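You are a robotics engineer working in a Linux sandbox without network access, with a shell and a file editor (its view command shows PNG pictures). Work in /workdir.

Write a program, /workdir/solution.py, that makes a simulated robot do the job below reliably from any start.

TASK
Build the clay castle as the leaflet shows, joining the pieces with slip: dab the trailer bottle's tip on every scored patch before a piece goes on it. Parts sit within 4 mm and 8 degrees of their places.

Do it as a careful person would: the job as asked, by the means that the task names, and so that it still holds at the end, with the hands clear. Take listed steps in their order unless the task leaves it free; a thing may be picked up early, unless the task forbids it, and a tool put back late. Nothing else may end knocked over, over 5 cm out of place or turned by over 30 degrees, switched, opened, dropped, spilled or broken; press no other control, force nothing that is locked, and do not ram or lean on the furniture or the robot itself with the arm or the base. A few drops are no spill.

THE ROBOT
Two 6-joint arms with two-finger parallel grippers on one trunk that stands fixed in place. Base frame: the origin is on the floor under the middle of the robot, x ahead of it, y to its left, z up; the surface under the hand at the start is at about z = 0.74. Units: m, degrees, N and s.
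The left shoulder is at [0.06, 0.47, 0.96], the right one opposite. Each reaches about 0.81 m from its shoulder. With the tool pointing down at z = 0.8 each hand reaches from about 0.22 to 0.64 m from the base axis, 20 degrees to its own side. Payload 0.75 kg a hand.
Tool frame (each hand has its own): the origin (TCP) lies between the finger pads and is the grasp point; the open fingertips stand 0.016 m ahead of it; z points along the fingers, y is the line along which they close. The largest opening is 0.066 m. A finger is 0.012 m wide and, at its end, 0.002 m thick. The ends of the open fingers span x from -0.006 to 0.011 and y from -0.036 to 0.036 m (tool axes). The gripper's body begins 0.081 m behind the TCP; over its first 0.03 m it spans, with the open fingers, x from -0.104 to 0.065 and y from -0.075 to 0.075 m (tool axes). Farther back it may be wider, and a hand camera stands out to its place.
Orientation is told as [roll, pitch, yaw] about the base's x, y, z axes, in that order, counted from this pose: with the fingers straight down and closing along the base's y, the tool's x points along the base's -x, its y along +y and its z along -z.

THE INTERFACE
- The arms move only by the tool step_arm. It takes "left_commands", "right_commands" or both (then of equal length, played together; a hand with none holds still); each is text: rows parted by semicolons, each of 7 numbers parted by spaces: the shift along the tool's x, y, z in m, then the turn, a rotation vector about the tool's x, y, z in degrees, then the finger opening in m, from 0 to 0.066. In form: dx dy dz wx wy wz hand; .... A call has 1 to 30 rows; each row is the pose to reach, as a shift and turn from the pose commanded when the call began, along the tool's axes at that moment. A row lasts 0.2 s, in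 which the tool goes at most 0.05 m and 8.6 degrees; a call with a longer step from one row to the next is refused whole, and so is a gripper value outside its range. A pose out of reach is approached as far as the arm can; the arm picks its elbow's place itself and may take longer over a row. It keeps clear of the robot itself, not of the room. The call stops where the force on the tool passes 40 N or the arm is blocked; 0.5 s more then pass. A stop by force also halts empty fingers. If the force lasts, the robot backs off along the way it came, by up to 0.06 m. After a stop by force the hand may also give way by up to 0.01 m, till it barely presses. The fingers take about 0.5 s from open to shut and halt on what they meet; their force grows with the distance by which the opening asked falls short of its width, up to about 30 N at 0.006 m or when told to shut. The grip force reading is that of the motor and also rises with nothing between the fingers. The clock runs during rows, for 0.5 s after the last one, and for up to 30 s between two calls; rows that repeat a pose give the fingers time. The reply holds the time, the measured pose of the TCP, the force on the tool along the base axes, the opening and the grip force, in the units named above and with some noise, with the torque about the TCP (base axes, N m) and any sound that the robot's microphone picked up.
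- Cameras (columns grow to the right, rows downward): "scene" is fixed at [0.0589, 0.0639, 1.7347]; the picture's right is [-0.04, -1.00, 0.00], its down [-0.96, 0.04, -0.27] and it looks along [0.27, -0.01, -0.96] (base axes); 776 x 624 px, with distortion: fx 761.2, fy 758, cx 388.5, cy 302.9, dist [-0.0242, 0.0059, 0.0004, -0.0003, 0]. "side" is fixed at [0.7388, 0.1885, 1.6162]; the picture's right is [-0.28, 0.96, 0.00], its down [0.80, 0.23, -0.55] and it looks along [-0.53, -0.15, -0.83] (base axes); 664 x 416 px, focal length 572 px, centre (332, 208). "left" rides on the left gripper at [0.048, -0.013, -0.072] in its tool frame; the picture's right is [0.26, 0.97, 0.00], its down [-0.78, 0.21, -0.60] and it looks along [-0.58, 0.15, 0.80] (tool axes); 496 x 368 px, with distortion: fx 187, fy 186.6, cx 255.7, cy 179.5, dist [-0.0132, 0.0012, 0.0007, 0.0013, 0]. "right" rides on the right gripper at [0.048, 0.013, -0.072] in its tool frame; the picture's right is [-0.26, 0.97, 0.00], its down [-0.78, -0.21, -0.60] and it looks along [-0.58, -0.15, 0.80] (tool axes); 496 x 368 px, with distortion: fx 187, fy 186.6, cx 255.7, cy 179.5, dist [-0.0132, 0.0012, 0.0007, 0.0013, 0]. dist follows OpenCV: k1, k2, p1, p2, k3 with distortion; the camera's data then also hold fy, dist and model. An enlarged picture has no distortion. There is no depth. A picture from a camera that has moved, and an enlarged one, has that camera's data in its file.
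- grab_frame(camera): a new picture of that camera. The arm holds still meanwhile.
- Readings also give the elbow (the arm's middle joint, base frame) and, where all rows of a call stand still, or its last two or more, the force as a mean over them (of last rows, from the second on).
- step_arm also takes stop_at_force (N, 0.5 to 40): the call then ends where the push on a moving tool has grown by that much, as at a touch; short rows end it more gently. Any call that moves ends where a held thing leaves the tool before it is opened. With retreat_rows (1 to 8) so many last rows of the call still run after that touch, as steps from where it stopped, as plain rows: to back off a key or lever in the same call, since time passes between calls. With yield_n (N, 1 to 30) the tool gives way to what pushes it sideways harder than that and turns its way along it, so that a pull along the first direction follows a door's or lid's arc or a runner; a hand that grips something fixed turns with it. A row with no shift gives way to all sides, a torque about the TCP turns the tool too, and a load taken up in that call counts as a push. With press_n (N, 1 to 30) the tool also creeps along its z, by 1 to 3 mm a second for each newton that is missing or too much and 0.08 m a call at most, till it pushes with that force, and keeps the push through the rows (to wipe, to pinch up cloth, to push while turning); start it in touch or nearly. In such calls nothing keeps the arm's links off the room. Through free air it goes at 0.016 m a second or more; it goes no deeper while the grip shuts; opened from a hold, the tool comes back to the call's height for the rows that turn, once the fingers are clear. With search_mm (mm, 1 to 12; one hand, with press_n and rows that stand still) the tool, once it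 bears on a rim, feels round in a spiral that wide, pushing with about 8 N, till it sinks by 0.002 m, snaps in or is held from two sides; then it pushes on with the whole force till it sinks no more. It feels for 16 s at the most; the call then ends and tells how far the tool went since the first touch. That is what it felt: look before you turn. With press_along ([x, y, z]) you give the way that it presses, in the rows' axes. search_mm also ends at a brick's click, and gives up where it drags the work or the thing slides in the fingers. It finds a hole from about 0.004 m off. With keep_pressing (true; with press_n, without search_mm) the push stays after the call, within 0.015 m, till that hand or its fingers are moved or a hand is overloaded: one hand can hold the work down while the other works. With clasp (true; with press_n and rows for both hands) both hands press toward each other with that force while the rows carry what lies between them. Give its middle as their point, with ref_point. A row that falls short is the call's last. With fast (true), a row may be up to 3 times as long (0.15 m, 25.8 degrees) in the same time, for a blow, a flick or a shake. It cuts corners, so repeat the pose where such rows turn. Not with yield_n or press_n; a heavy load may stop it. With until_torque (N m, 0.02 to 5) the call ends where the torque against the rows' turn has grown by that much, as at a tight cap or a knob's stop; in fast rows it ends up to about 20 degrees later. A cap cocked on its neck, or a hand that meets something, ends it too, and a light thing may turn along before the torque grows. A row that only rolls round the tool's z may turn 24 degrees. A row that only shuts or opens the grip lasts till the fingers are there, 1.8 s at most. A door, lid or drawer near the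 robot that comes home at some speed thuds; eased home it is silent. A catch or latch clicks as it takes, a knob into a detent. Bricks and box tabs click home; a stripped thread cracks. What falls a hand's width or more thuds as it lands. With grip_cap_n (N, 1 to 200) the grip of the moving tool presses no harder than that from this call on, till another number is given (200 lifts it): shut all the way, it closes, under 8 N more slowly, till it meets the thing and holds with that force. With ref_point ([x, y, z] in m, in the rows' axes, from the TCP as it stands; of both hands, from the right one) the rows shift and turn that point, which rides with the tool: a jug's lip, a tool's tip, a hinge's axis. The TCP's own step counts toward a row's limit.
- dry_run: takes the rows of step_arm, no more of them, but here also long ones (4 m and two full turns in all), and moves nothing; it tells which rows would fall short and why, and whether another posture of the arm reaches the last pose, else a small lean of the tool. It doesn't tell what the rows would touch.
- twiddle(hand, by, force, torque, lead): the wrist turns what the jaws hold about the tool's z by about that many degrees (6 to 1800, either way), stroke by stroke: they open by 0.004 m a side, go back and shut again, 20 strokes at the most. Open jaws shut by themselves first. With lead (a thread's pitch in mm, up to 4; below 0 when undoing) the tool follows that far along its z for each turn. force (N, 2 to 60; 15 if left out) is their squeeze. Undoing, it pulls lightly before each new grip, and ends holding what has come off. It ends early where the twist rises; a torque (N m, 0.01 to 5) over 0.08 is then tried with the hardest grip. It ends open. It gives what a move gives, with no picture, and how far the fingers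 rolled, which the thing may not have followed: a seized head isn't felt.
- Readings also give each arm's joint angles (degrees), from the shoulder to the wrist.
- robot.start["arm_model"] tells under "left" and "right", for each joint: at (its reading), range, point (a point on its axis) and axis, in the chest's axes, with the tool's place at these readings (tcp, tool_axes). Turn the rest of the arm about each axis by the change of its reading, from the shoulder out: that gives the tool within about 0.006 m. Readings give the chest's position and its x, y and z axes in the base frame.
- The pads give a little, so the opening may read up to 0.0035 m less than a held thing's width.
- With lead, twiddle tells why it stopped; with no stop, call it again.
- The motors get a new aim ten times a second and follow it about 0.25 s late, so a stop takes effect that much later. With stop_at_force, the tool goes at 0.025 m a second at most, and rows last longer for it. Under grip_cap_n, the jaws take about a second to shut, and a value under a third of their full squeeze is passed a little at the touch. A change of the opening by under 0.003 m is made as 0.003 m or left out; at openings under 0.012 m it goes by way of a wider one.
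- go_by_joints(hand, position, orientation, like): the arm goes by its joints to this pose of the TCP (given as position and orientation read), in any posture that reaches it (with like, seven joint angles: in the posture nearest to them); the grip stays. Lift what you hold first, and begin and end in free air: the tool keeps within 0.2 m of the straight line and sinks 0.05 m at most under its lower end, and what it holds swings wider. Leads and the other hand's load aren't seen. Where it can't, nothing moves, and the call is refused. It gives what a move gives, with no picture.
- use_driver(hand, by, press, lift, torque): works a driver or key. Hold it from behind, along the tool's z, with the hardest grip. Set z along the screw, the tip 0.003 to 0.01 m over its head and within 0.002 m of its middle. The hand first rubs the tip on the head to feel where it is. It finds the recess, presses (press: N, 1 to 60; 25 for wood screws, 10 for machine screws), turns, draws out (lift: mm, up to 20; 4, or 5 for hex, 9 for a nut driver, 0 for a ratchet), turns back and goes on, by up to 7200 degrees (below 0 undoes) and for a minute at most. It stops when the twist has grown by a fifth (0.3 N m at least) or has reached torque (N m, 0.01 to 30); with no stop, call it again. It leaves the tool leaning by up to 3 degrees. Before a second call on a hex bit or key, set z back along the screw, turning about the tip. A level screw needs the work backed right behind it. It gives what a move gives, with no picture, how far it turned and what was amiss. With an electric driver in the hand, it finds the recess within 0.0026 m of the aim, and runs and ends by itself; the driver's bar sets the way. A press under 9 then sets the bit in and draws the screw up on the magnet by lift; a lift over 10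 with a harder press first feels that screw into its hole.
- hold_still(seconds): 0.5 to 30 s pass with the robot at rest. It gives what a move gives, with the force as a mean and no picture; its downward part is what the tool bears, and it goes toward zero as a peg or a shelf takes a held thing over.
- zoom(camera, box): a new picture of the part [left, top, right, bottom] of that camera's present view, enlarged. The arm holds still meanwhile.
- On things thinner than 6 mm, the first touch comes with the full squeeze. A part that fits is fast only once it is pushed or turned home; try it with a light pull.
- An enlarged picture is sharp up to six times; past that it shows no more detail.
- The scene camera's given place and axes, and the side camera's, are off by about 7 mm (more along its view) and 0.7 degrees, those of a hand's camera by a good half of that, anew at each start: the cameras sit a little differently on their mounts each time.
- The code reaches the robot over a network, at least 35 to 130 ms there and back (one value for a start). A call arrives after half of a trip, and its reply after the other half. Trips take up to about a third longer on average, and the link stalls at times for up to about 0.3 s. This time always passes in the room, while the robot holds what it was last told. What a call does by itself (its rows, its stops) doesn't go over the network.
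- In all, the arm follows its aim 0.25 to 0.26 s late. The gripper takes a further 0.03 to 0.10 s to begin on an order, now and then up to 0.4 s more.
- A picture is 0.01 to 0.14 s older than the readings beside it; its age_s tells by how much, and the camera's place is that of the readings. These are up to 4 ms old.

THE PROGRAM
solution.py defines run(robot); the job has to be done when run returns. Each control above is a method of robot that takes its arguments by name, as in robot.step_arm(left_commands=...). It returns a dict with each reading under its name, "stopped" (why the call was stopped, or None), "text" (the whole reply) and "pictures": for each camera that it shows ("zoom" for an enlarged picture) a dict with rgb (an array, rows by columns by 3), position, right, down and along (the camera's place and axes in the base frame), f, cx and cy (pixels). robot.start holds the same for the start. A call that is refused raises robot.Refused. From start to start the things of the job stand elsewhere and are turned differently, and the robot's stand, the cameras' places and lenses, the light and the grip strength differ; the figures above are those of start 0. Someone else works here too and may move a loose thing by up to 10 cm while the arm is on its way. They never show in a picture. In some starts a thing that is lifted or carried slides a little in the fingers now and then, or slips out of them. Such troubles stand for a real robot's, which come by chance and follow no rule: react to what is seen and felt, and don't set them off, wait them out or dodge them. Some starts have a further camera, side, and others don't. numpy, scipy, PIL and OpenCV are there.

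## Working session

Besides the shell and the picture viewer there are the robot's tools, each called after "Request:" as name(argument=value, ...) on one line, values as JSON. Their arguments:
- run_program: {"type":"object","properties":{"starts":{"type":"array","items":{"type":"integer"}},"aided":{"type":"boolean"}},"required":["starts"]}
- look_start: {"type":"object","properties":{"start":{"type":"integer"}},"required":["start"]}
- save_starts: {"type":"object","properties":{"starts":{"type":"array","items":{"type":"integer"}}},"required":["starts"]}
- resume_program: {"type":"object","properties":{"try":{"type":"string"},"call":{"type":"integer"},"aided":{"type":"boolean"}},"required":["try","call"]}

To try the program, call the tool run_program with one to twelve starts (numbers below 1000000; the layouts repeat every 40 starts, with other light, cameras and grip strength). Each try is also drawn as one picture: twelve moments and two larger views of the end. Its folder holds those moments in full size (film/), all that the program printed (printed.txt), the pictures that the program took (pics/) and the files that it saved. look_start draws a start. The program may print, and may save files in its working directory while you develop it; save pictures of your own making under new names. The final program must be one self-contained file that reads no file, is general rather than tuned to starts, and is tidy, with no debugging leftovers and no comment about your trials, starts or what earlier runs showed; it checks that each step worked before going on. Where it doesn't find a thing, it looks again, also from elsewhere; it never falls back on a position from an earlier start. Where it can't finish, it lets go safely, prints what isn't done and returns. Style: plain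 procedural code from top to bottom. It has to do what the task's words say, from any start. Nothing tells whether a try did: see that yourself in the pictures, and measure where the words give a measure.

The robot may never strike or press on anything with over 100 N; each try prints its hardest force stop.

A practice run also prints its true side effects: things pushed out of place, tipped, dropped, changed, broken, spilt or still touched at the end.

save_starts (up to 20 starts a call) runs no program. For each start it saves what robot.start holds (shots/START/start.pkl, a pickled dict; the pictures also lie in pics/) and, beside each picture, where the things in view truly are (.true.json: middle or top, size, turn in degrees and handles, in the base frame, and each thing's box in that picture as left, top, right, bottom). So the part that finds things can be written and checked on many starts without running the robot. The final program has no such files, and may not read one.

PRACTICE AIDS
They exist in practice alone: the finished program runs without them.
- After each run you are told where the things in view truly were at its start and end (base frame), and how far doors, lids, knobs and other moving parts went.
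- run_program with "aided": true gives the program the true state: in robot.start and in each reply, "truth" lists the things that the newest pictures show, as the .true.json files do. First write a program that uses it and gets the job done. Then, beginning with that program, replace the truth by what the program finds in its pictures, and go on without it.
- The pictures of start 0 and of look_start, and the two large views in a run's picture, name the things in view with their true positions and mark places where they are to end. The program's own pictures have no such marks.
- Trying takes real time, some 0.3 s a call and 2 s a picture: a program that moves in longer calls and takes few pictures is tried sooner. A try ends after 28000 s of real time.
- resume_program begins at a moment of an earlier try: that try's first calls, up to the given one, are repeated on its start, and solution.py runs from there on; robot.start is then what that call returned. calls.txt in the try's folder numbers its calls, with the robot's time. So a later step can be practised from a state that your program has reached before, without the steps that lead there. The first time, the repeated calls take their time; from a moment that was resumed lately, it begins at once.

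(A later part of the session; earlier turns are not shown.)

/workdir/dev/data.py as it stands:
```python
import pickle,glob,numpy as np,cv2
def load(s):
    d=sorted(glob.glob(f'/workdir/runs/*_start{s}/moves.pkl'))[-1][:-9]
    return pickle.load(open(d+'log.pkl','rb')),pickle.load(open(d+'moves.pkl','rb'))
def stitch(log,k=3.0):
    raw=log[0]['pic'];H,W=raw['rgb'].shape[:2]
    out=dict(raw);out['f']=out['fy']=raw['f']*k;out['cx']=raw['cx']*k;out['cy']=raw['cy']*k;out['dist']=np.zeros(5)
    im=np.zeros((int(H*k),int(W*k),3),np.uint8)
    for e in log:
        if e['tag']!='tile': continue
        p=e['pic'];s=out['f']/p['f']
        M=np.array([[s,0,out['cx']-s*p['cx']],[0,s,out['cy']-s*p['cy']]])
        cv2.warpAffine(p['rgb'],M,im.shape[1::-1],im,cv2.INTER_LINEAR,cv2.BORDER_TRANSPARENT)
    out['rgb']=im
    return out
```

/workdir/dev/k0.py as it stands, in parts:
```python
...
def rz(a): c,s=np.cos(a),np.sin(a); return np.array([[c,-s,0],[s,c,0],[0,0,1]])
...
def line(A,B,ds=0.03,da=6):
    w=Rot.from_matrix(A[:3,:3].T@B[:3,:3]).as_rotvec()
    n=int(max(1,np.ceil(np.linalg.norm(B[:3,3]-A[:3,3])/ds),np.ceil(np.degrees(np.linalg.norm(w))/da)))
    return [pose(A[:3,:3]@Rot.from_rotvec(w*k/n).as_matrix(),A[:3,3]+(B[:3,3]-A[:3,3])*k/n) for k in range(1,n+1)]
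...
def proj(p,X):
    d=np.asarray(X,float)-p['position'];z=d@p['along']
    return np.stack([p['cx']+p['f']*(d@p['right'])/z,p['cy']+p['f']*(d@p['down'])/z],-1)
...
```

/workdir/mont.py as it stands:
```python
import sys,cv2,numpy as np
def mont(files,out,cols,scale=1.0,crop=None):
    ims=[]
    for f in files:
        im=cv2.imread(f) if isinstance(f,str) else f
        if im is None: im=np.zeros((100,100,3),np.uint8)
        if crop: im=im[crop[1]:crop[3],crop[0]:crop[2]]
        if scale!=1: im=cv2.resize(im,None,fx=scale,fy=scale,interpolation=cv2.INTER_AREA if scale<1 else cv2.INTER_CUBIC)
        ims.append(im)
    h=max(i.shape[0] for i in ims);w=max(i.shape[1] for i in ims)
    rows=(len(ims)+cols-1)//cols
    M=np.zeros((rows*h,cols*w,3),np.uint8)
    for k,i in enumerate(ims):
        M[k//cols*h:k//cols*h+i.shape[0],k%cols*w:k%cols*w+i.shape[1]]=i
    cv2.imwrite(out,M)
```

Request:
run_program(starts=[0,2,6,8,11,12,16,20,22,24,27,28], aided=true)

```text
start 0: the program ran to its end; ended at 49 s after 60 calls; force stops 0; side effects: none; picture: runs/012_start0/film.png
truly, at the start (base frame, m): castle floor middle [0.365, 0.042, 0.753], turned 0.0 degrees; gate wall middle [0.323, 0.17, 0.776], turned -90.0 degrees; window wall middle [0.395, 0.155, 0.776], turned -90.0 degrees; short wall middle [0.362, 0.317, 0.767], turned 2.0 degrees; round tower middle [0.368, 0.259, 0.783], turned -143.0 degrees; cone roof middle [0.278, -0.085, 0.769], turned -125.0 degrees; short wall middle [0.423, 0.227, 0.776], turned 91.0 degrees; round tower middle [0.29, 0.304, 0.783], turned 139.0 degrees; cone roof middle [0.256, -0.302, 0.769], turned 139.0 degrees; battlement roof middle [0.356, -0.194, 0.758], turned 7.0 degrees; square turret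 middle [0.221, 0.057, 0.762], turned -169.0 degrees; pyramid spire middle [0.209, -0.015, 0.765], turned -13.0 degrees; wooden spoon middle [0.512, 0.4, 0.747], turned -89.0 degrees; slip brush middle [0.468, 0.47, 0.746], turned -93.0 degrees; wire scoring tool middle [0.473, 0.259, 0.746], turned -86.0 degrees; large clay slab middle [0.628, 0.305, 0.756], turned -85.0 degrees
truly, at the end (base frame, m): castle floor middle [0.365, 0.042, 0.753], turned 0.0 degrees; gate wall middle [0.323, 0.17, 0.776], turned -90.0 degrees; window wall middle [0.395, 0.155, 0.776], turned -90.0 degrees; short wall middle [0.362, 0.317, 0.767], turned 2.0 degrees; round tower middle [0.368, 0.259, 0.783], turned -143.0 degrees; cone roof middle [0.278, -0.085, 0.769], turned -125.0 degrees; short wall middle [0.423, 0.227, 0.776], turned 91.0 degrees; round tower middle [0.29, 0.304, 0.783], turned 139.0 degrees; cone roof middle [0.256, -0.302, 0.769], turned 139.0 degrees; battlement roof middle [0.356, -0.194, 0.758], turned 7.0 degrees; square turret middle [0.221, 0.057, 0.762], turned -169.0 degrees; pyramid spire middle [0.209, -0.015, 0.765], turned -13.0 degrees; black engobe brush middle [0.468, 0.7, 0.746], turned -88.0 degrees; slip trailer bottle middle [0.345, -0.305, 0.829], turned -90.0 degrees; slip brush middle [0.468, 0.47, 0.746], turned -93.0 degrees; trailer stand middle [0.345, -0.305, 0.786], turned -90.0 degrees

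start 2: the program ran to its end; ended at 47 s after 62 calls; force stops 0; side effects: none; picture: runs/012_start2/film.png
truly, at the start (base frame, m): castle floor middle [0.419, -0.12, 0.753], turned -90.0 degrees; gate wall middle [0.373, 0.07, 0.776], turned -90.0 degrees; window wall middle [0.445, 0.055, 0.776], turned -90.0 degrees; short wall middle [0.449, 0.14, 0.776], turned 119.0 degrees; round tower middle [0.249, 0.022, 0.783], turned 42.0 degrees; cone roof middle [0.276, -0.233, 0.769], turned 150.0 degrees; short wall middle [0.348, -0.241, 0.776], turned -105.0 degrees; round tower middle [0.274, 0.164, 0.783], turned -46.0 degrees; cone roof middle [0.257, -0.16, 0.769], turned 56.0 degrees; battlement roof middle [0.425, -0.298, 0.758], turned -90.0 degrees; square turret middle [0.496, 0.121, 0.758], turned -90.0 degrees; pyramid spire middle [0.331, -0.094, 0.765], turned 42.0 degrees; slip trailer bottle middle [0.395, -0.405, 0.829], turned -90.0 degrees; clay pieces board middle [0.365, -0.12, 0.744], turned -90.0 degrees; wire scoring tool middle [0.523, 0.159, 0.746], turned -86.0 degrees; trailer stand middle [0.395, -0.405, 0.786], turned -90.0 degrees
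truly, at the end (base frame, m): castle floor middle [0.419, -0.12, 0.753], turned -90.0 degrees; gate wall middle [0.373, 0.07, 0.776], turned -90.0 degrees; window wall middle [0.445, 0.055, 0.776], turned -90.0 degrees; short wall middle [0.449, 0.14, 0.776], turned 119.0 degrees; round tower middle [0.249, 0.022, 0.783], turned 42.0 degrees; cone roof middle [0.276, -0.233, 0.769], turned 150.0 degrees; short wall middle [0.348, -0.241, 0.776], turned -105.0 degrees; round tower middle [0.274, 0.164, 0.783], turned -46.0 degrees; cone roof middle [0.257, -0.16, 0.769], turned 56.0 degrees; battlement roof middle [0.425, -0.298, 0.758], turned -90.0 degrees; square turret middle [0.496, 0.121, 0.758], turned -90.0 degrees; pyramid spire middle [0.331, -0.094, 0.765], turned 42.0 degrees; slip trailer bottle middle [0.395, -0.405, 0.829], turned -90.0 degrees; trailer stand middle [0.395, -0.405, 0.786], turned -90.0 degrees; slip brush middle [0.518, 0.37, 0.746], turned -93.0 degrees

start 6: the program ran to its end; ended at 52 s after 60 calls; force stops 0; side effects: none; picture: runs/012_start6/film.png
truly, at the start (base frame, m): castle floor middle [0.418, -0.02, 0.753], turned -90.0 degrees; gate wall middle [0.373, 0.17, 0.776], turned -90.0 degrees; window wall middle [0.445, 0.155, 0.776], turned -90.0 degrees; short wall middle [0.269, 0.212, 0.776], turned 25.0 degrees; round tower middle [0.422, 0.288, 0.783], turned 136.0 degrees; cone roof middle [0.301, -0.129, 0.769], turned -141.0 degrees; short wall middle [0.292, -0.051, 0.776], turned -66.0 degrees; round tower middle [0.29, 0.272, 0.783], turned 171.0 degrees; cone roof middle [0.29, -0.266, 0.769], turned -104.0 degrees; battlement roof middle [0.404, -0.174, 0.758], turned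 96.0 degrees; square turret middle [0.495, 0.115, 0.759], turned -163.0 degrees; pyramid spire middle [0.291, 0.054, 0.765], turned -115.0 degrees; slip trailer bottle middle [0.395, -0.305, 0.829], turned -90.0 degrees; trailer stand middle [0.395, -0.305, 0.786], turned -90.0 degrees; clay pieces board middle [0.365, -0.02, 0.744], turned -90.0 degrees; wire scoring tool middle [0.523, 0.259, 0.746], turned -86.0 degrees
truly, at the end (base frame, m): castle floor middle [0.418, -0.02, 0.753], turned -90.0 degrees; gate wall middle [0.373, 0.17, 0.776], turned -90.0 degrees; window wall middle [0.445, 0.155, 0.776], turned -90.0 degrees; short wall middle [0.269, 0.212, 0.776], turned 25.0 degrees; round tower middle [0.422, 0.288, 0.783], turned 136.0 degrees; cone roof middle [0.301, -0.129, 0.769], turned -141.0 degrees; short wall middle [0.292, -0.051, 0.776], turned -66.0 degrees; round tower middle [0.29, 0.272, 0.783], turned 171.0 degrees; cone roof middle [0.29, -0.266, 0.769], turned -104.0 degrees; battlement roof middle [0.404, -0.174, 0.758], turned 96.0 degrees; square turret middle [0.495, 0.115, 0.759], turned -163.0 degrees; pyramid spire middle [0.291, 0.054, 0.765], turned -115.0 degrees; slip trailer bottle middle [0.395, -0.305, 0.829], turned -90.0 degrees; slip brush middle [0.518, 0.47, 0.746], turned -93.0 degrees; trailer stand middle [0.395, -0.305, 0.786], turned -90.0 degrees; wooden spoon middle [0.562, 0.4, 0.747], turned -89.0 degrees

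start 8: the program ran to its end; ended at 55 s after 62 calls; force stops 0; side effects: none; picture: runs/012_start8/film.png
truly, at the start (base frame, m): castle floor middle [0.518, -0.052, 0.753], turned -90.0 degrees; gate wall middle [0.472, 0.138, 0.776], turned -90.0 degrees; window wall middle [0.544, 0.123, 0.776], turned -90.0 degrees; short wall middle [0.419, 0.2, 0.776], turned 86.0 degrees; round tower middle [0.626, 0.246, 0.768], turned 59.0 degrees; cone roof middle [0.405, -0.188, 0.769], turned -90.0 degrees; short wall middle [0.408, 0.048, 0.776], turned 40.0 degrees; round tower middle [0.471, 0.218, 0.783], turned -13.0 degrees; cone roof middle [0.406, -0.268, 0.769], turned -90.0 degrees; battlement roof middle [0.544, -0.242, 0.758], turned -70.0 degrees; square turret middle [0.367, -0.32, 0.762], turned 96.0 degrees; pyramid spire middle [0.376, -0.052, 0.765], turned 135.0 degrees; slip trailer bottle middle [0.496, -0.337, 0.829], turned -90.0 degrees; trailer stand middle [0.496, -0.337, 0.786], turned -90.0 degrees; clay pieces board middle [0.465, -0.052, 0.744], turned -90.0 degrees; wire scoring tool middle [0.619, 0.209, 0.746], turned -86.0 degrees
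truly, at the end (base frame, m): castle floor middle [0.518, -0.052, 0.753], turned -90.0 degrees; gate wall middle [0.472, 0.138, 0.776], turned -90.0 degrees; window wall middle [0.544, 0.123, 0.776], turned -90.0 degrees; short wall middle [0.419, 0.2, 0.776], turned 86.0 degrees; round tower middle [0.626, 0.246, 0.768], turned 59.0 degrees; cone roof middle [0.405, -0.188, 0.769], turned -90.0 degrees; short wall middle [0.408, 0.048, 0.776], turned 40.0 degrees; round tower middle [0.471, 0.218, 0.783], turned -13.0 degrees; cone roof middle [0.406, -0.268, 0.769], turned -90.0 degrees; battlement roof middle [0.544, -0.242, 0.758], turned -70.0 degrees; square turret middle [0.367, -0.32, 0.762], turned 96.0 degrees; pyramid spire middle [0.376, -0.052, 0.765], turned 135.0 degrees; slip trailer bottle middle [0.496, -0.337, 0.829], turned -90.0 degrees; trailer stand middle [0.496, -0.337, 0.786], turned -90.0 degrees; slip brush middle [0.618, 0.42, 0.746], turned -93.0 degrees

start 11: the program ran to its end; ended at 53 s after 61 calls; force stops 0; side effects: none; picture: runs/012_start11/film.png
truly, at the start (base frame, m): castle floor middle [0.372, -0.054, 0.753], turned -88.0 degrees; gate wall middle [0.373, 0.12, 0.776], turned -90.0 degrees; window wall middle [0.445, 0.105, 0.776], turned -90.0 degrees; short wall middle [0.459, 0.023, 0.776], turned 166.0 degrees; round tower middle [0.266, 0.172, 0.783], turned 23.0 degrees; cone roof middle [0.295, -0.206, 0.769], turned -176.0 degrees; short wall middle [0.251, 0.257, 0.776], turned -18.0 degrees; round tower middle [0.515, 0.101, 0.776], turned -15.0 degrees; cone roof middle [0.259, -0.367, 0.769], turned 172.0 degrees; battlement roof middle [0.397, -0.248, 0.758], turned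 -94.0 degrees; square turret middle [0.26, 0.06, 0.762], turned -83.0 degrees; pyramid spire middle [0.468, -0.33, 0.765], turned 168.0 degrees; slip trailer bottle middle [0.395, -0.355, 0.829], turned -90.0 degrees; clay pieces board middle [0.365, -0.07, 0.744], turned -90.0 degrees; trailer stand middle [0.395, -0.355, 0.786], turned -90.0 degrees; castle leaflet middle [0.622, -0.09, 0.873], turned -90.0 degrees
truly, at the end (base frame, m): castle floor middle [0.372, -0.054, 0.753], turned -88.0 degrees; gate wall middle [0.373, 0.12, 0.776], turned -90.0 degrees; window wall middle [0.445, 0.105, 0.776], turned -90.0 degrees; short wall middle [0.459, 0.023, 0.776], turned 166.0 degrees; round tower middle [0.266, 0.172, 0.783], turned 23.0 degrees; cone roof middle [0.295, -0.206, 0.769], turned -176.0 degrees; short wall middle [0.251, 0.257, 0.776], turned -18.0 degrees; round tower middle [0.515, 0.101, 0.776], turned -15.0 degrees; cone roof middle [0.259, -0.367, 0.769], turned 172.0 degrees; battlement roof middle [0.397, -0.248, 0.758], turned -94.0 degrees; square turret middle [0.26, 0.06, 0.762], turned -83.0 degrees; pyramid spire middle [0.468, -0.33, 0.765], turned 168.0 degrees; slip trailer bottle middle [0.395, -0.355, 0.829], turned -90.0 degrees; trailer stand middle [0.395, -0.355, 0.786], turned -90.0 degrees; black engobe brush middle [0.518, 0.65, 0.746], turned -88.0 degrees; slip brush middle [0.518, 0.42, 0.746], turned -93.0 degrees

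start 12: the program ran to its end; ended at 54 s after 60 calls; force stops 0; side effects: none; picture: runs/012_start12/film.png
truly, at the start (base frame, m): castle floor middle [0.369, 0.03, 0.753], turned -90.0 degrees; gate wall middle [0.323, 0.22, 0.776], turned -90.0 degrees; window wall middle [0.395, 0.205, 0.776], turned -90.0 degrees; short wall middle [0.222, 0.297, 0.776], turned -79.0 degrees; round tower middle [0.422, 0.322, 0.783], turned -84.0 degrees; cone roof middle [0.248, -0.089, 0.769], turned -127.0 degrees; short wall middle [0.348, 0.16, 0.776], turned -2.0 degrees; round tower middle [0.32, 0.405, 0.757], turned -1.0 degrees; cone roof middle [0.283, -0.171, 0.769], turned -57.0 degrees; battlement roof middle [0.375, -0.148, 0.758], turned -90.0 degrees; square turret middle [0.225, 0.086, 0.762], turned -63.0 degrees; pyramid spire middle [0.225, 0.013, 0.765], turned 16.0 degrees; slip trailer bottle middle [0.345, -0.255, 0.829], turned -90.0 degrees; trailer stand middle [0.345, -0.255, 0.786], turned -90.0 degrees; clay pieces board middle [0.315, 0.03, 0.744], turned -90.0 degrees; castle leaflet middle [0.572, 0.01, 0.873], turned -90.0 degrees
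truly, at the end (base frame, m): castle floor middle [0.369, 0.03, 0.753], turned -90.0 degrees; gate wall middle [0.323, 0.22, 0.776], turned -90.0 degrees; window wall middle [0.395, 0.205, 0.776], turned -90.0 degrees; short wall middle [0.222, 0.297, 0.776], turned -79.0 degrees; round tower middle [0.422, 0.322, 0.783], turned -84.0 degrees; cone roof middle [0.248, -0.089, 0.769], turned -127.0 degrees; short wall middle [0.348, 0.16, 0.776], turned -2.0 degrees; round tower middle [0.32, 0.405, 0.757], turned -1.0 degrees; cone roof middle [0.283, -0.171, 0.769], turned -57.0 degrees; battlement roof middle [0.375, -0.148, 0.758], turned -90.0 degrees; square turret middle [0.225, 0.086, 0.762], turned -63.0 degrees; pyramid spire middle [0.225, 0.013, 0.765], turned 16.0 degrees; slip brush middle [0.468, 0.52, 0.746], turned -93.0 degrees; black engobe brush middle [0.468, 0.75, 0.746], turned -88.0 degrees; slip trailer bottle middle [0.345, -0.255, 0.829], turned -90.0 degrees; wooden spoon middle [0.512, 0.45, 0.747], turned -89.0 degrees

start 16: the program ran to its end; ended at 56 s after 62 calls; force stops 0; side effects: none; picture: runs/012_start16/film.png
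truly, at the start (base frame, m): castle floor middle [0.397, -0.168, 0.753], turned 93.0 degrees; gate wall middle [0.323, 0.02, 0.776], turned -90.0 degrees; window wall middle [0.395, 0.005, 0.776], turned -90.0 degrees; short wall middle [0.307, -0.277, 0.776], turned 99.0 degrees; round tower middle [0.215, 0.207, 0.758], turned 0.0 degrees; cone roof middle [0.215, -0.137, 0.769], turned 55.0 degrees; short wall middle [0.424, 0.098, 0.776], turned -37.0 degrees; round tower middle [0.255, 0.067, 0.783], turned 20.0 degrees; cone roof middle [0.272, -0.368, 0.769], turned -68.0 degrees; battlement roof middle [0.375, -0.348, 0.758], turned -90.0 degrees; square turret middle [0.212, -0.058, 0.762], turned -150.0 degrees; pyramid spire middle [0.306, -0.19, 0.765], turned -27.0 degrees; slip trailer bottle middle [0.345, -0.455, 0.829], turned -90.0 degrees; clay pieces board middle [0.315, -0.17, 0.744], turned -90.0 degrees; trailer stand middle [0.345, -0.455, 0.786], turned -90.0 degrees; wire scoring tool middle [0.473, 0.109, 0.746], turned -86.0 degrees
truly, at the end (base frame, m): castle floor middle [0.397, -0.168, 0.753], turned 93.0 degrees; gate wall middle [0.323, 0.02, 0.776], turned -90.0 degrees; window wall middle [0.395, 0.005, 0.776], turned -90.0 degrees; short wall middle [0.307, -0.277, 0.776], turned 99.0 degrees; round tower middle [0.215, 0.207, 0.758], turned 0.0 degrees; cone roof middle [0.215, -0.137, 0.769], turned 55.0 degrees; short wall middle [0.424, 0.098, 0.776], turned -37.0 degrees; round tower middle [0.255, 0.067, 0.783], turned 20.0 degrees; cone roof middle [0.272, -0.368, 0.769], turned -68.0 degrees; battlement roof middle [0.375, -0.348, 0.758], turned -90.0 degrees; square turret middle [0.212, -0.058, 0.762], turned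 -150.0 degrees; pyramid spire middle [0.306, -0.19, 0.765], turned -27.0 degrees; slip trailer bottle middle [0.345, -0.455, 0.829], turned -90.0 degrees; trailer stand middle [0.345, -0.455, 0.786], turned -90.0 degrees; black engobe brush middle [0.468, 0.55, 0.746], turned -88.0 degrees; slip brush middle [0.468, 0.32, 0.746], turned -93.0 degrees

start 20: the program ran to its end; ended at 51 s after 61 calls; force stops 0; side effects: none; picture: runs/012_start20/film.png
truly, at the start (base frame, m): castle floor middle [0.445, -0.156, 0.753], turned 92.0 degrees; gate wall middle [0.423, 0.07, 0.776], turned -90.0 degrees; window wall middle [0.495, 0.055, 0.776], turned -90.0 degrees; short wall middle [0.322, 0.112, 0.776], turned 14.0 degrees; round tower middle [0.573, 0.205, 0.768], turned 102.0 degrees; cone roof middle [0.33, -0.251, 0.769], turned -20.0 degrees; short wall middle [0.304, 0.15, 0.776], turned -122.0 degrees; round tower middle [0.373, 0.197, 0.783], turned 121.0 degrees; cone roof middle [0.309, -0.413, 0.769], turned -99.0 degrees; battlement roof middle [0.461, -0.319, 0.758], turned -12.0 degrees; square turret middle [0.348, 0.03, 0.762], turned 155.0 degrees; pyramid spire middle [0.304, -0.168, 0.765], turned -18.0 degrees; slip trailer bottle middle [0.445, -0.405, 0.829], turned -90.0 degrees; clay pieces board middle [0.415, -0.12, 0.744], turned -90.0 degrees; trailer stand middle [0.445, -0.405, 0.786], turned -90.0 degrees; wire scoring tool middle [0.568, 0.159, 0.746], turned -86.0 degrees
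truly, at the end (base frame, m): castle floor middle [0.445, -0.156, 0.753], turned 92.0 degrees; gate wall middle [0.423, 0.07, 0.776], turned -90.0 degrees; window wall middle [0.495, 0.055, 0.776], turned -90.0 degrees; short wall middle [0.322, 0.112, 0.776], turned 14.0 degrees; round tower middle [0.573, 0.205, 0.768], turned 102.0 degrees; cone roof middle [0.33, -0.251, 0.769], turned -20.0 degrees; short wall middle [0.304, 0.15, 0.776], turned -122.0 degrees; round tower middle [0.373, 0.197, 0.783], turned 121.0 degrees; cone roof middle [0.309, -0.413, 0.769], turned -99.0 degrees; battlement roof middle [0.461, -0.319, 0.758], turned -12.0 degrees; square turret middle [0.348, 0.03, 0.762], turned 155.0 degrees; pyramid spire middle [0.304, -0.168, 0.765], turned -18.0 degrees; slip trailer bottle middle [0.445, -0.405, 0.829], turned -90.0 degrees; trailer stand middle [0.445, -0.405, 0.786], turned -90.0 degrees; black engobe brush middle [0.568, 0.6, 0.746], turned -88.0 degrees; left table drawer middle [0.509, 0.605, 0.633], slid to 0.0 (shut 0.0, open 0.32)
truly, parts that move: left table drawer slides from 0 (shut) to 320 (open) mm: 0 at the start, 0 to 0 on the way, 0 at the end; right table drawer slides from 0 (shut) to 320 (open) mm: 0 at the start, 0 to 0 on the way, 0 at the end

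start 22: the program ran to its end; ended at 52 s after 62 calls; force stops 0; side effects: none; picture: runs/012_start22/film.png
truly, at the start (base frame, m): castle floor middle [0.418, -0.12, 0.753], turned -90.0 degrees; gate wall middle [0.373, 0.07, 0.776], turned -90.0 degrees; window wall middle [0.445, 0.055, 0.776], turned -90.0 degrees; short wall middle [0.344, -0.036, 0.776], turned -96.0 degrees; round tower middle [0.539, 0.088, 0.759], turned 87.0 degrees; cone roof middle [0.254, -0.316, 0.769], turned 75.0 degrees; short wall middle [0.405, 0.203, 0.776], turned -57.0 degrees; round tower middle [0.473, 0.153, 0.783], turned -116.0 degrees; cone roof middle [0.309, -0.412, 0.769], turned -33.0 degrees; battlement roof middle [0.425, -0.298, 0.758], turned -90.0 degrees; square turret middle [0.315, -0.121, 0.762], turned -4.0 degrees; pyramid spire middle [0.254, -0.158, 0.765], turned 84.0 degrees; slip trailer bottle middle [0.395, -0.405, 0.829], turned -90.0 degrees; trailer stand middle [0.395, -0.405, 0.786], turned -90.0 degrees; wire scoring tool middle [0.524, 0.16, 0.747], turned -85.0 degrees; clay pieces board middle [0.365, -0.12, 0.744], turned -90.0 degrees
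truly, at the end (base frame, m): castle floor middle [0.418, -0.12, 0.753], turned -90.0 degrees; gate wall middle [0.373, 0.07, 0.776], turned -90.0 degrees; window wall middle [0.445, 0.055, 0.776], turned -90.0 degrees; short wall middle [0.344, -0.036, 0.776], turned -96.0 degrees; round tower middle [0.539, 0.088, 0.759], turned 87.0 degrees; cone roof middle [0.254, -0.316, 0.769], turned 75.0 degrees; short wall middle [0.405, 0.203, 0.776], turned -57.0 degrees; round tower middle [0.473, 0.153, 0.783], turned -116.0 degrees; cone roof middle [0.309, -0.412, 0.769], turned -33.0 degrees; battlement roof middle [0.425, -0.298, 0.758], turned -90.0 degrees; square turret middle [0.315, -0.121, 0.762], turned -4.0 degrees; pyramid spire middle [0.254, -0.158, 0.765], turned 84.0 degrees; slip trailer bottle middle [0.395, -0.405, 0.829], turned -90.0 degrees; trailer stand middle [0.395, -0.405, 0.786], turned -90.0 degrees; black engobe brush middle [0.518, 0.6, 0.746], turned -88.0 degrees; slip brush middle [0.518, 0.37, 0.746], turned -93.0 degrees

start 24: the program ran to its end; ended at 50 s after 60 calls; force stops 0; side effects: none; picture: runs/012_start24/film.png
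truly, at the start (base frame, m): castle floor middle [0.468, -0.02, 0.753], turned -90.0 degrees; gate wall middle [0.423, 0.17, 0.776], turned -90.0 degrees; window wall middle [0.495, 0.155, 0.776], turned -90.0 degrees; short wall middle [0.315, 0.029, 0.776], turned -13.0 degrees; round tower middle [0.575, 0.252, 0.769], turned -89.0 degrees; cone roof middle [0.315, -0.114, 0.769], turned 127.0 degrees; short wall middle [0.449, 0.267, 0.776], turned -161.0 degrees; round tower middle [0.404, 0.355, 0.758], turned 176.0 degrees; cone roof middle [0.321, -0.318, 0.769], turned -164.0 degrees; battlement roof middle [0.367, -0.207, 0.758], turned 37.0 degrees; square turret middle [0.328, 0.251, 0.762], turned -60.0 degrees; pyramid spire middle [0.335, -0.017, 0.765], turned -91.0 degrees; slip trailer bottle middle [0.445, -0.305, 0.829], turned -90.0 degrees; trailer stand middle [0.445, -0.305, 0.786], turned -90.0 degrees; wire scoring tool middle [0.571, 0.259, 0.746], turned -86.0 degrees; clay pieces board middle [0.415, -0.02, 0.744], turned -90.0 degrees
truly, at the end (base frame, m): castle floor middle [0.468, -0.02, 0.753], turned -90.0 degrees; gate wall middle [0.423, 0.17, 0.776], turned -90.0 degrees; window wall middle [0.495, 0.155, 0.776], turned -90.0 degrees; short wall middle [0.315, 0.029, 0.776], turned -13.0 degrees; round tower middle [0.575, 0.252, 0.769], turned -89.0 degrees; cone roof middle [0.315, -0.114, 0.769], turned 127.0 degrees; short wall middle [0.449, 0.267, 0.776], turned -161.0 degrees; round tower middle [0.404, 0.355, 0.758], turned 176.0 degrees; cone roof middle [0.321, -0.318, 0.769], turned -164.0 degrees; battlement roof middle [0.367, -0.207, 0.758], turned 37.0 degrees; square turret middle [0.328, 0.251, 0.762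], turned -60.0 degrees; pyramid spire middle [0.335, -0.017, 0.765], turned -91.0 degrees; slip trailer bottle middle [0.445, -0.305, 0.829], turned -90.0 degrees; black engobe brush middle [0.568, 0.7, 0.746], turned -88.0 degrees; trailer stand middle [0.445, -0.305, 0.786], turned -90.0 degrees; slip brush middle [0.568, 0.47, 0.746], turned -93.0 degrees

start 27: the program ran to its end; ended at 52 s after 62 calls; force stops 0; side effects: none; picture: runs/012_start27/film.png
truly, at the start (base frame, m): castle floor middle [0.469, 0.03, 0.753], turned -90.0 degrees; gate wall middle [0.423, 0.22, 0.776], turned -90.0 degrees; window wall middle [0.495, 0.205, 0.776], turned -90.0 degrees; short wall middle [0.303, 0.163, 0.776], turned 167.0 degrees; round tower middle [0.313, 0.259, 0.783], turned 137.0 degrees; cone roof middle [0.369, -0.277, 0.769], turned -70.0 degrees; short wall middle [0.393, -0.028, 0.776], turned 110.0 degrees; round tower middle [0.568, 0.237, 0.758], turned -88.0 degrees; cone roof middle [0.365, 0.072, 0.769], turned -162.0 degrees; battlement roof middle [0.44, -0.14, 0.758], turned -19.0 degrees; square turret middle [0.364, 0.389, 0.754], turned -12.0 degrees; pyramid spire middle [0.478, 0.288, 0.765], turned 161.0 degrees; slip trailer bottle middle [0.445, -0.255, 0.829], turned -90.0 degrees; trailer stand middle [0.445, -0.255, 0.786], turned -90.0 degrees; clay pieces board middle [0.415, 0.03, 0.744], turned -90.0 degrees; wire scoring tool middle [0.551, 0.311, 0.747], turned -92.0 degrees
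truly, at the end (base frame, m): castle floor middle [0.469, 0.03, 0.753], turned -90.0 degrees; gate wall middle [0.423, 0.22, 0.776], turned -90.0 degrees; window wall middle [0.495, 0.205, 0.776], turned -90.0 degrees; short wall middle [0.303, 0.163, 0.776], turned 167.0 degrees; round tower middle [0.313, 0.259, 0.783], turned 137.0 degrees; cone roof middle [0.369, -0.277, 0.769], turned -70.0 degrees; short wall middle [0.393, -0.028, 0.776], turned 110.0 degrees; round tower middle [0.568, 0.237, 0.758], turned -88.0 degrees; cone roof middle [0.365, 0.072, 0.769], turned -162.0 degrees; battlement roof middle [0.44, -0.14, 0.758], turned -19.0 degrees; square turret middle [0.364, 0.389, 0.754], turned -12.0 degrees; pyramid spire middle [0.478, 0.288, 0.765], turned 161.0 degrees; slip brush middle [0.568, 0.52, 0.746], turned -93.0 degrees; slip trailer bottle middle [0.445, -0.255, 0.829], turned -90.0 degrees; black engobe brush middle [0.568, 0.75, 0.746], turned -88.0 degrees; trailer stand middle [0.445, -0.255, 0.786], turned -90.0 degrees
truly, parts that move: right table drawer slides from 0 (shut) to 320 (open) mm: 0 at the start, 0 to 0 on the way, 0 at the end

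start 28: the program ran to its end; ended at 48 s after 60 calls; force stops 0; side effects: none; picture: runs/012_start28/film.png
truly, at the start (base frame, m): castle floor middle [0.419, -0.02, 0.753], turned -90.0 degrees; gate wall middle [0.373, 0.17, 0.776], turned -90.0 degrees; window wall middle [0.445, 0.155, 0.776], turned -90.0 degrees; short wall middle [0.268, -0.022, 0.776], turned -11.0 degrees; round tower middle [0.526, 0.287, 0.768], turned -120.0 degrees; cone roof middle [0.353, -0.166, 0.769], turned 66.0 degrees; short wall middle [0.359, 0.356, 0.744], turned -169.0 degrees; round tower middle [0.319, 0.178, 0.783], turned 108.0 degrees; cone roof middle [0.287, -0.23, 0.769], turned 86.0 degrees; battlement roof middle [0.46, -0.198, 0.758], turned 111.0 degrees; square turret middle [0.279, 0.1, 0.762], turned -56.0 degrees; pyramid spire middle [0.28, -0.071, 0.765], turned -157.0 degrees; slip trailer bottle middle [0.395, -0.305, 0.829], turned -90.0 degrees; clay pieces board middle [0.365, -0.02, 0.744], turned -90.0 degrees; trailer stand middle [0.395, -0.305, 0.786], turned -90.0 degrees; wire scoring tool middle [0.518, 0.259, 0.746], turned -86.0 degrees
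truly, at the end (base frame, m): castle floor middle [0.419, -0.02, 0.753], turned -90.0 degrees; gate wall middle [0.373, 0.17, 0.776], turned -90.0 degrees; window wall middle [0.445, 0.155, 0.776], turned -90.0 degrees; short wall middle [0.268, -0.022, 0.776], turned -11.0 degrees; round tower middle [0.526, 0.287, 0.768], turned -120.0 degrees; cone roof middle [0.353, -0.166, 0.769], turned 66.0 degrees; short wall middle [0.359, 0.356, 0.744], turned -169.0 degrees; round tower middle [0.319, 0.178, 0.783], turned 108.0 degrees; cone roof middle [0.287, -0.23, 0.769], turned 86.0 degrees; battlement roof middle [0.46, -0.198, 0.758], turned 111.0 degrees; square turret middle [0.279, 0.1, 0.762], turned -56.0 degrees; pyramid spire middle [0.28, -0.071, 0.765], turned -157.0 degrees; slip trailer bottle middle [0.395, -0.305, 0.829], turned -90.0 degrees; black engobe brush middle [0.518, 0.7, 0.746], turned -88.0 degrees; slip brush middle [0.515, 0.47, 0.746], turned -86.0 degrees; trailer stand middle [0.395, -0.305, 0.786], turned -90.0 degrees
```

```bash
cd /workdir
python3 - <<'E'
import sys,json;sys.path.insert(0,'dev')
from k0 import *
from data import *
from mont import mont
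def rect(p,c,yaw,z,w,h,k):
    xs=(np.arange(int(w*k))/k-w/2);ys=(h/2-np.arange(int(h*k))/k)
    X,Y=np.meshgrid(xs,ys);Pn=np.stack([X/1000,Y/1000,0*X],-1)@rz(np.radians(yaw)).T+[c[0],c[1],z]
    u=proj(p,Pn).astype(np.float32);return cv2.remap(p['rgb'],u[...,0],u[...,1],cv2.INTER_CUBIC)
p=json.load(open('runs/004_start3/pics/007_zoom.json'));p={k:np.array(v) for k,v in p.items()};p['rgb']=cv2.imread('runs/004_start3/pics/007_zoom.png')
im=rect(p,(0.476,-0.177),-90,0.758,240,130,5)
g=cv2.GaussianBlur(np.log((im[...,1]+1.)/(im[...,2]+1.)),(0,0),1.5)>-0.13
n,lab,st,ce=cv2.connectedComponentsWithStats(g.astype(np.uint8));i=lab[325,600];m=(lab==i).astype(np.uint8)
m=cv2.morphologyEx(m,cv2.MORPH_OPEN,np.ones((15,15)))
m2=cv2.morphologyEx(m,cv2.MORPH_OPEN,np.ones((5,200)))
(cx,cy),(w,h),a=cv2.minAreaRect(np.argwhere(m2)[:,::-1].astype(np.float32));print(cx,cy,w/5,h/5,a)
a=a if a<45 else a-90
s=190/max(w,h)*5
M=cv2.getRotationMatrix2D((cx,cy),a,s);M[:,2]+=[600-cx,300-cy];im=cv2.warpAffine(im,M,(1200,650))
L=im.mean(2).astype(np.float32);d=(cv2.morphologyEx(L,cv2.MORPH_CLOSE,np.ones((11,11)))-L)>35
d=cv2.morphologyEx(d.astype(np.uint8),cv2.MORPH_CLOSE,np.ones((3,3)))
n,lab,st,ce=cv2.connectedComponentsWithStats(d)
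for x,y,w,h,A in st[1:]:
    if A>1000: print('x %.1f %.1f y %.1f %.1f'%((x-600)/5,(x+w-600)/5,(300-y-h)/5,(300-y)/5))
for x in range(100,1200,50): cv2.line(im,(x,0),(x,8),(0,0,255),1);cv2.line(im,(x,560),(x,568),(0,0,255),1)
for y in range(0,650,50): cv2.line(im,(100,y),(110,y),(0,0,255),1)
cv2.imwrite('/tmp/a.png',im[60:620,80:1120])
E
```

```text
566.6547241210938 292.23748779296875 205.3837158203125 81.90836791992187 1.368580937385559
x -32.0 45.0 y 16.8 25.0
x -72.2 -41.8 y -15.0 15.4
x 55.0 85.2 y -14.6 15.6
x 37.2 45.2 y -13.0 13.8
x -32.0 -24.0 y -13.0 13.6
x -32.0 -6.2 y -24.2 -16.2
x 19.6 45.2 y -24.2 -16.2
```

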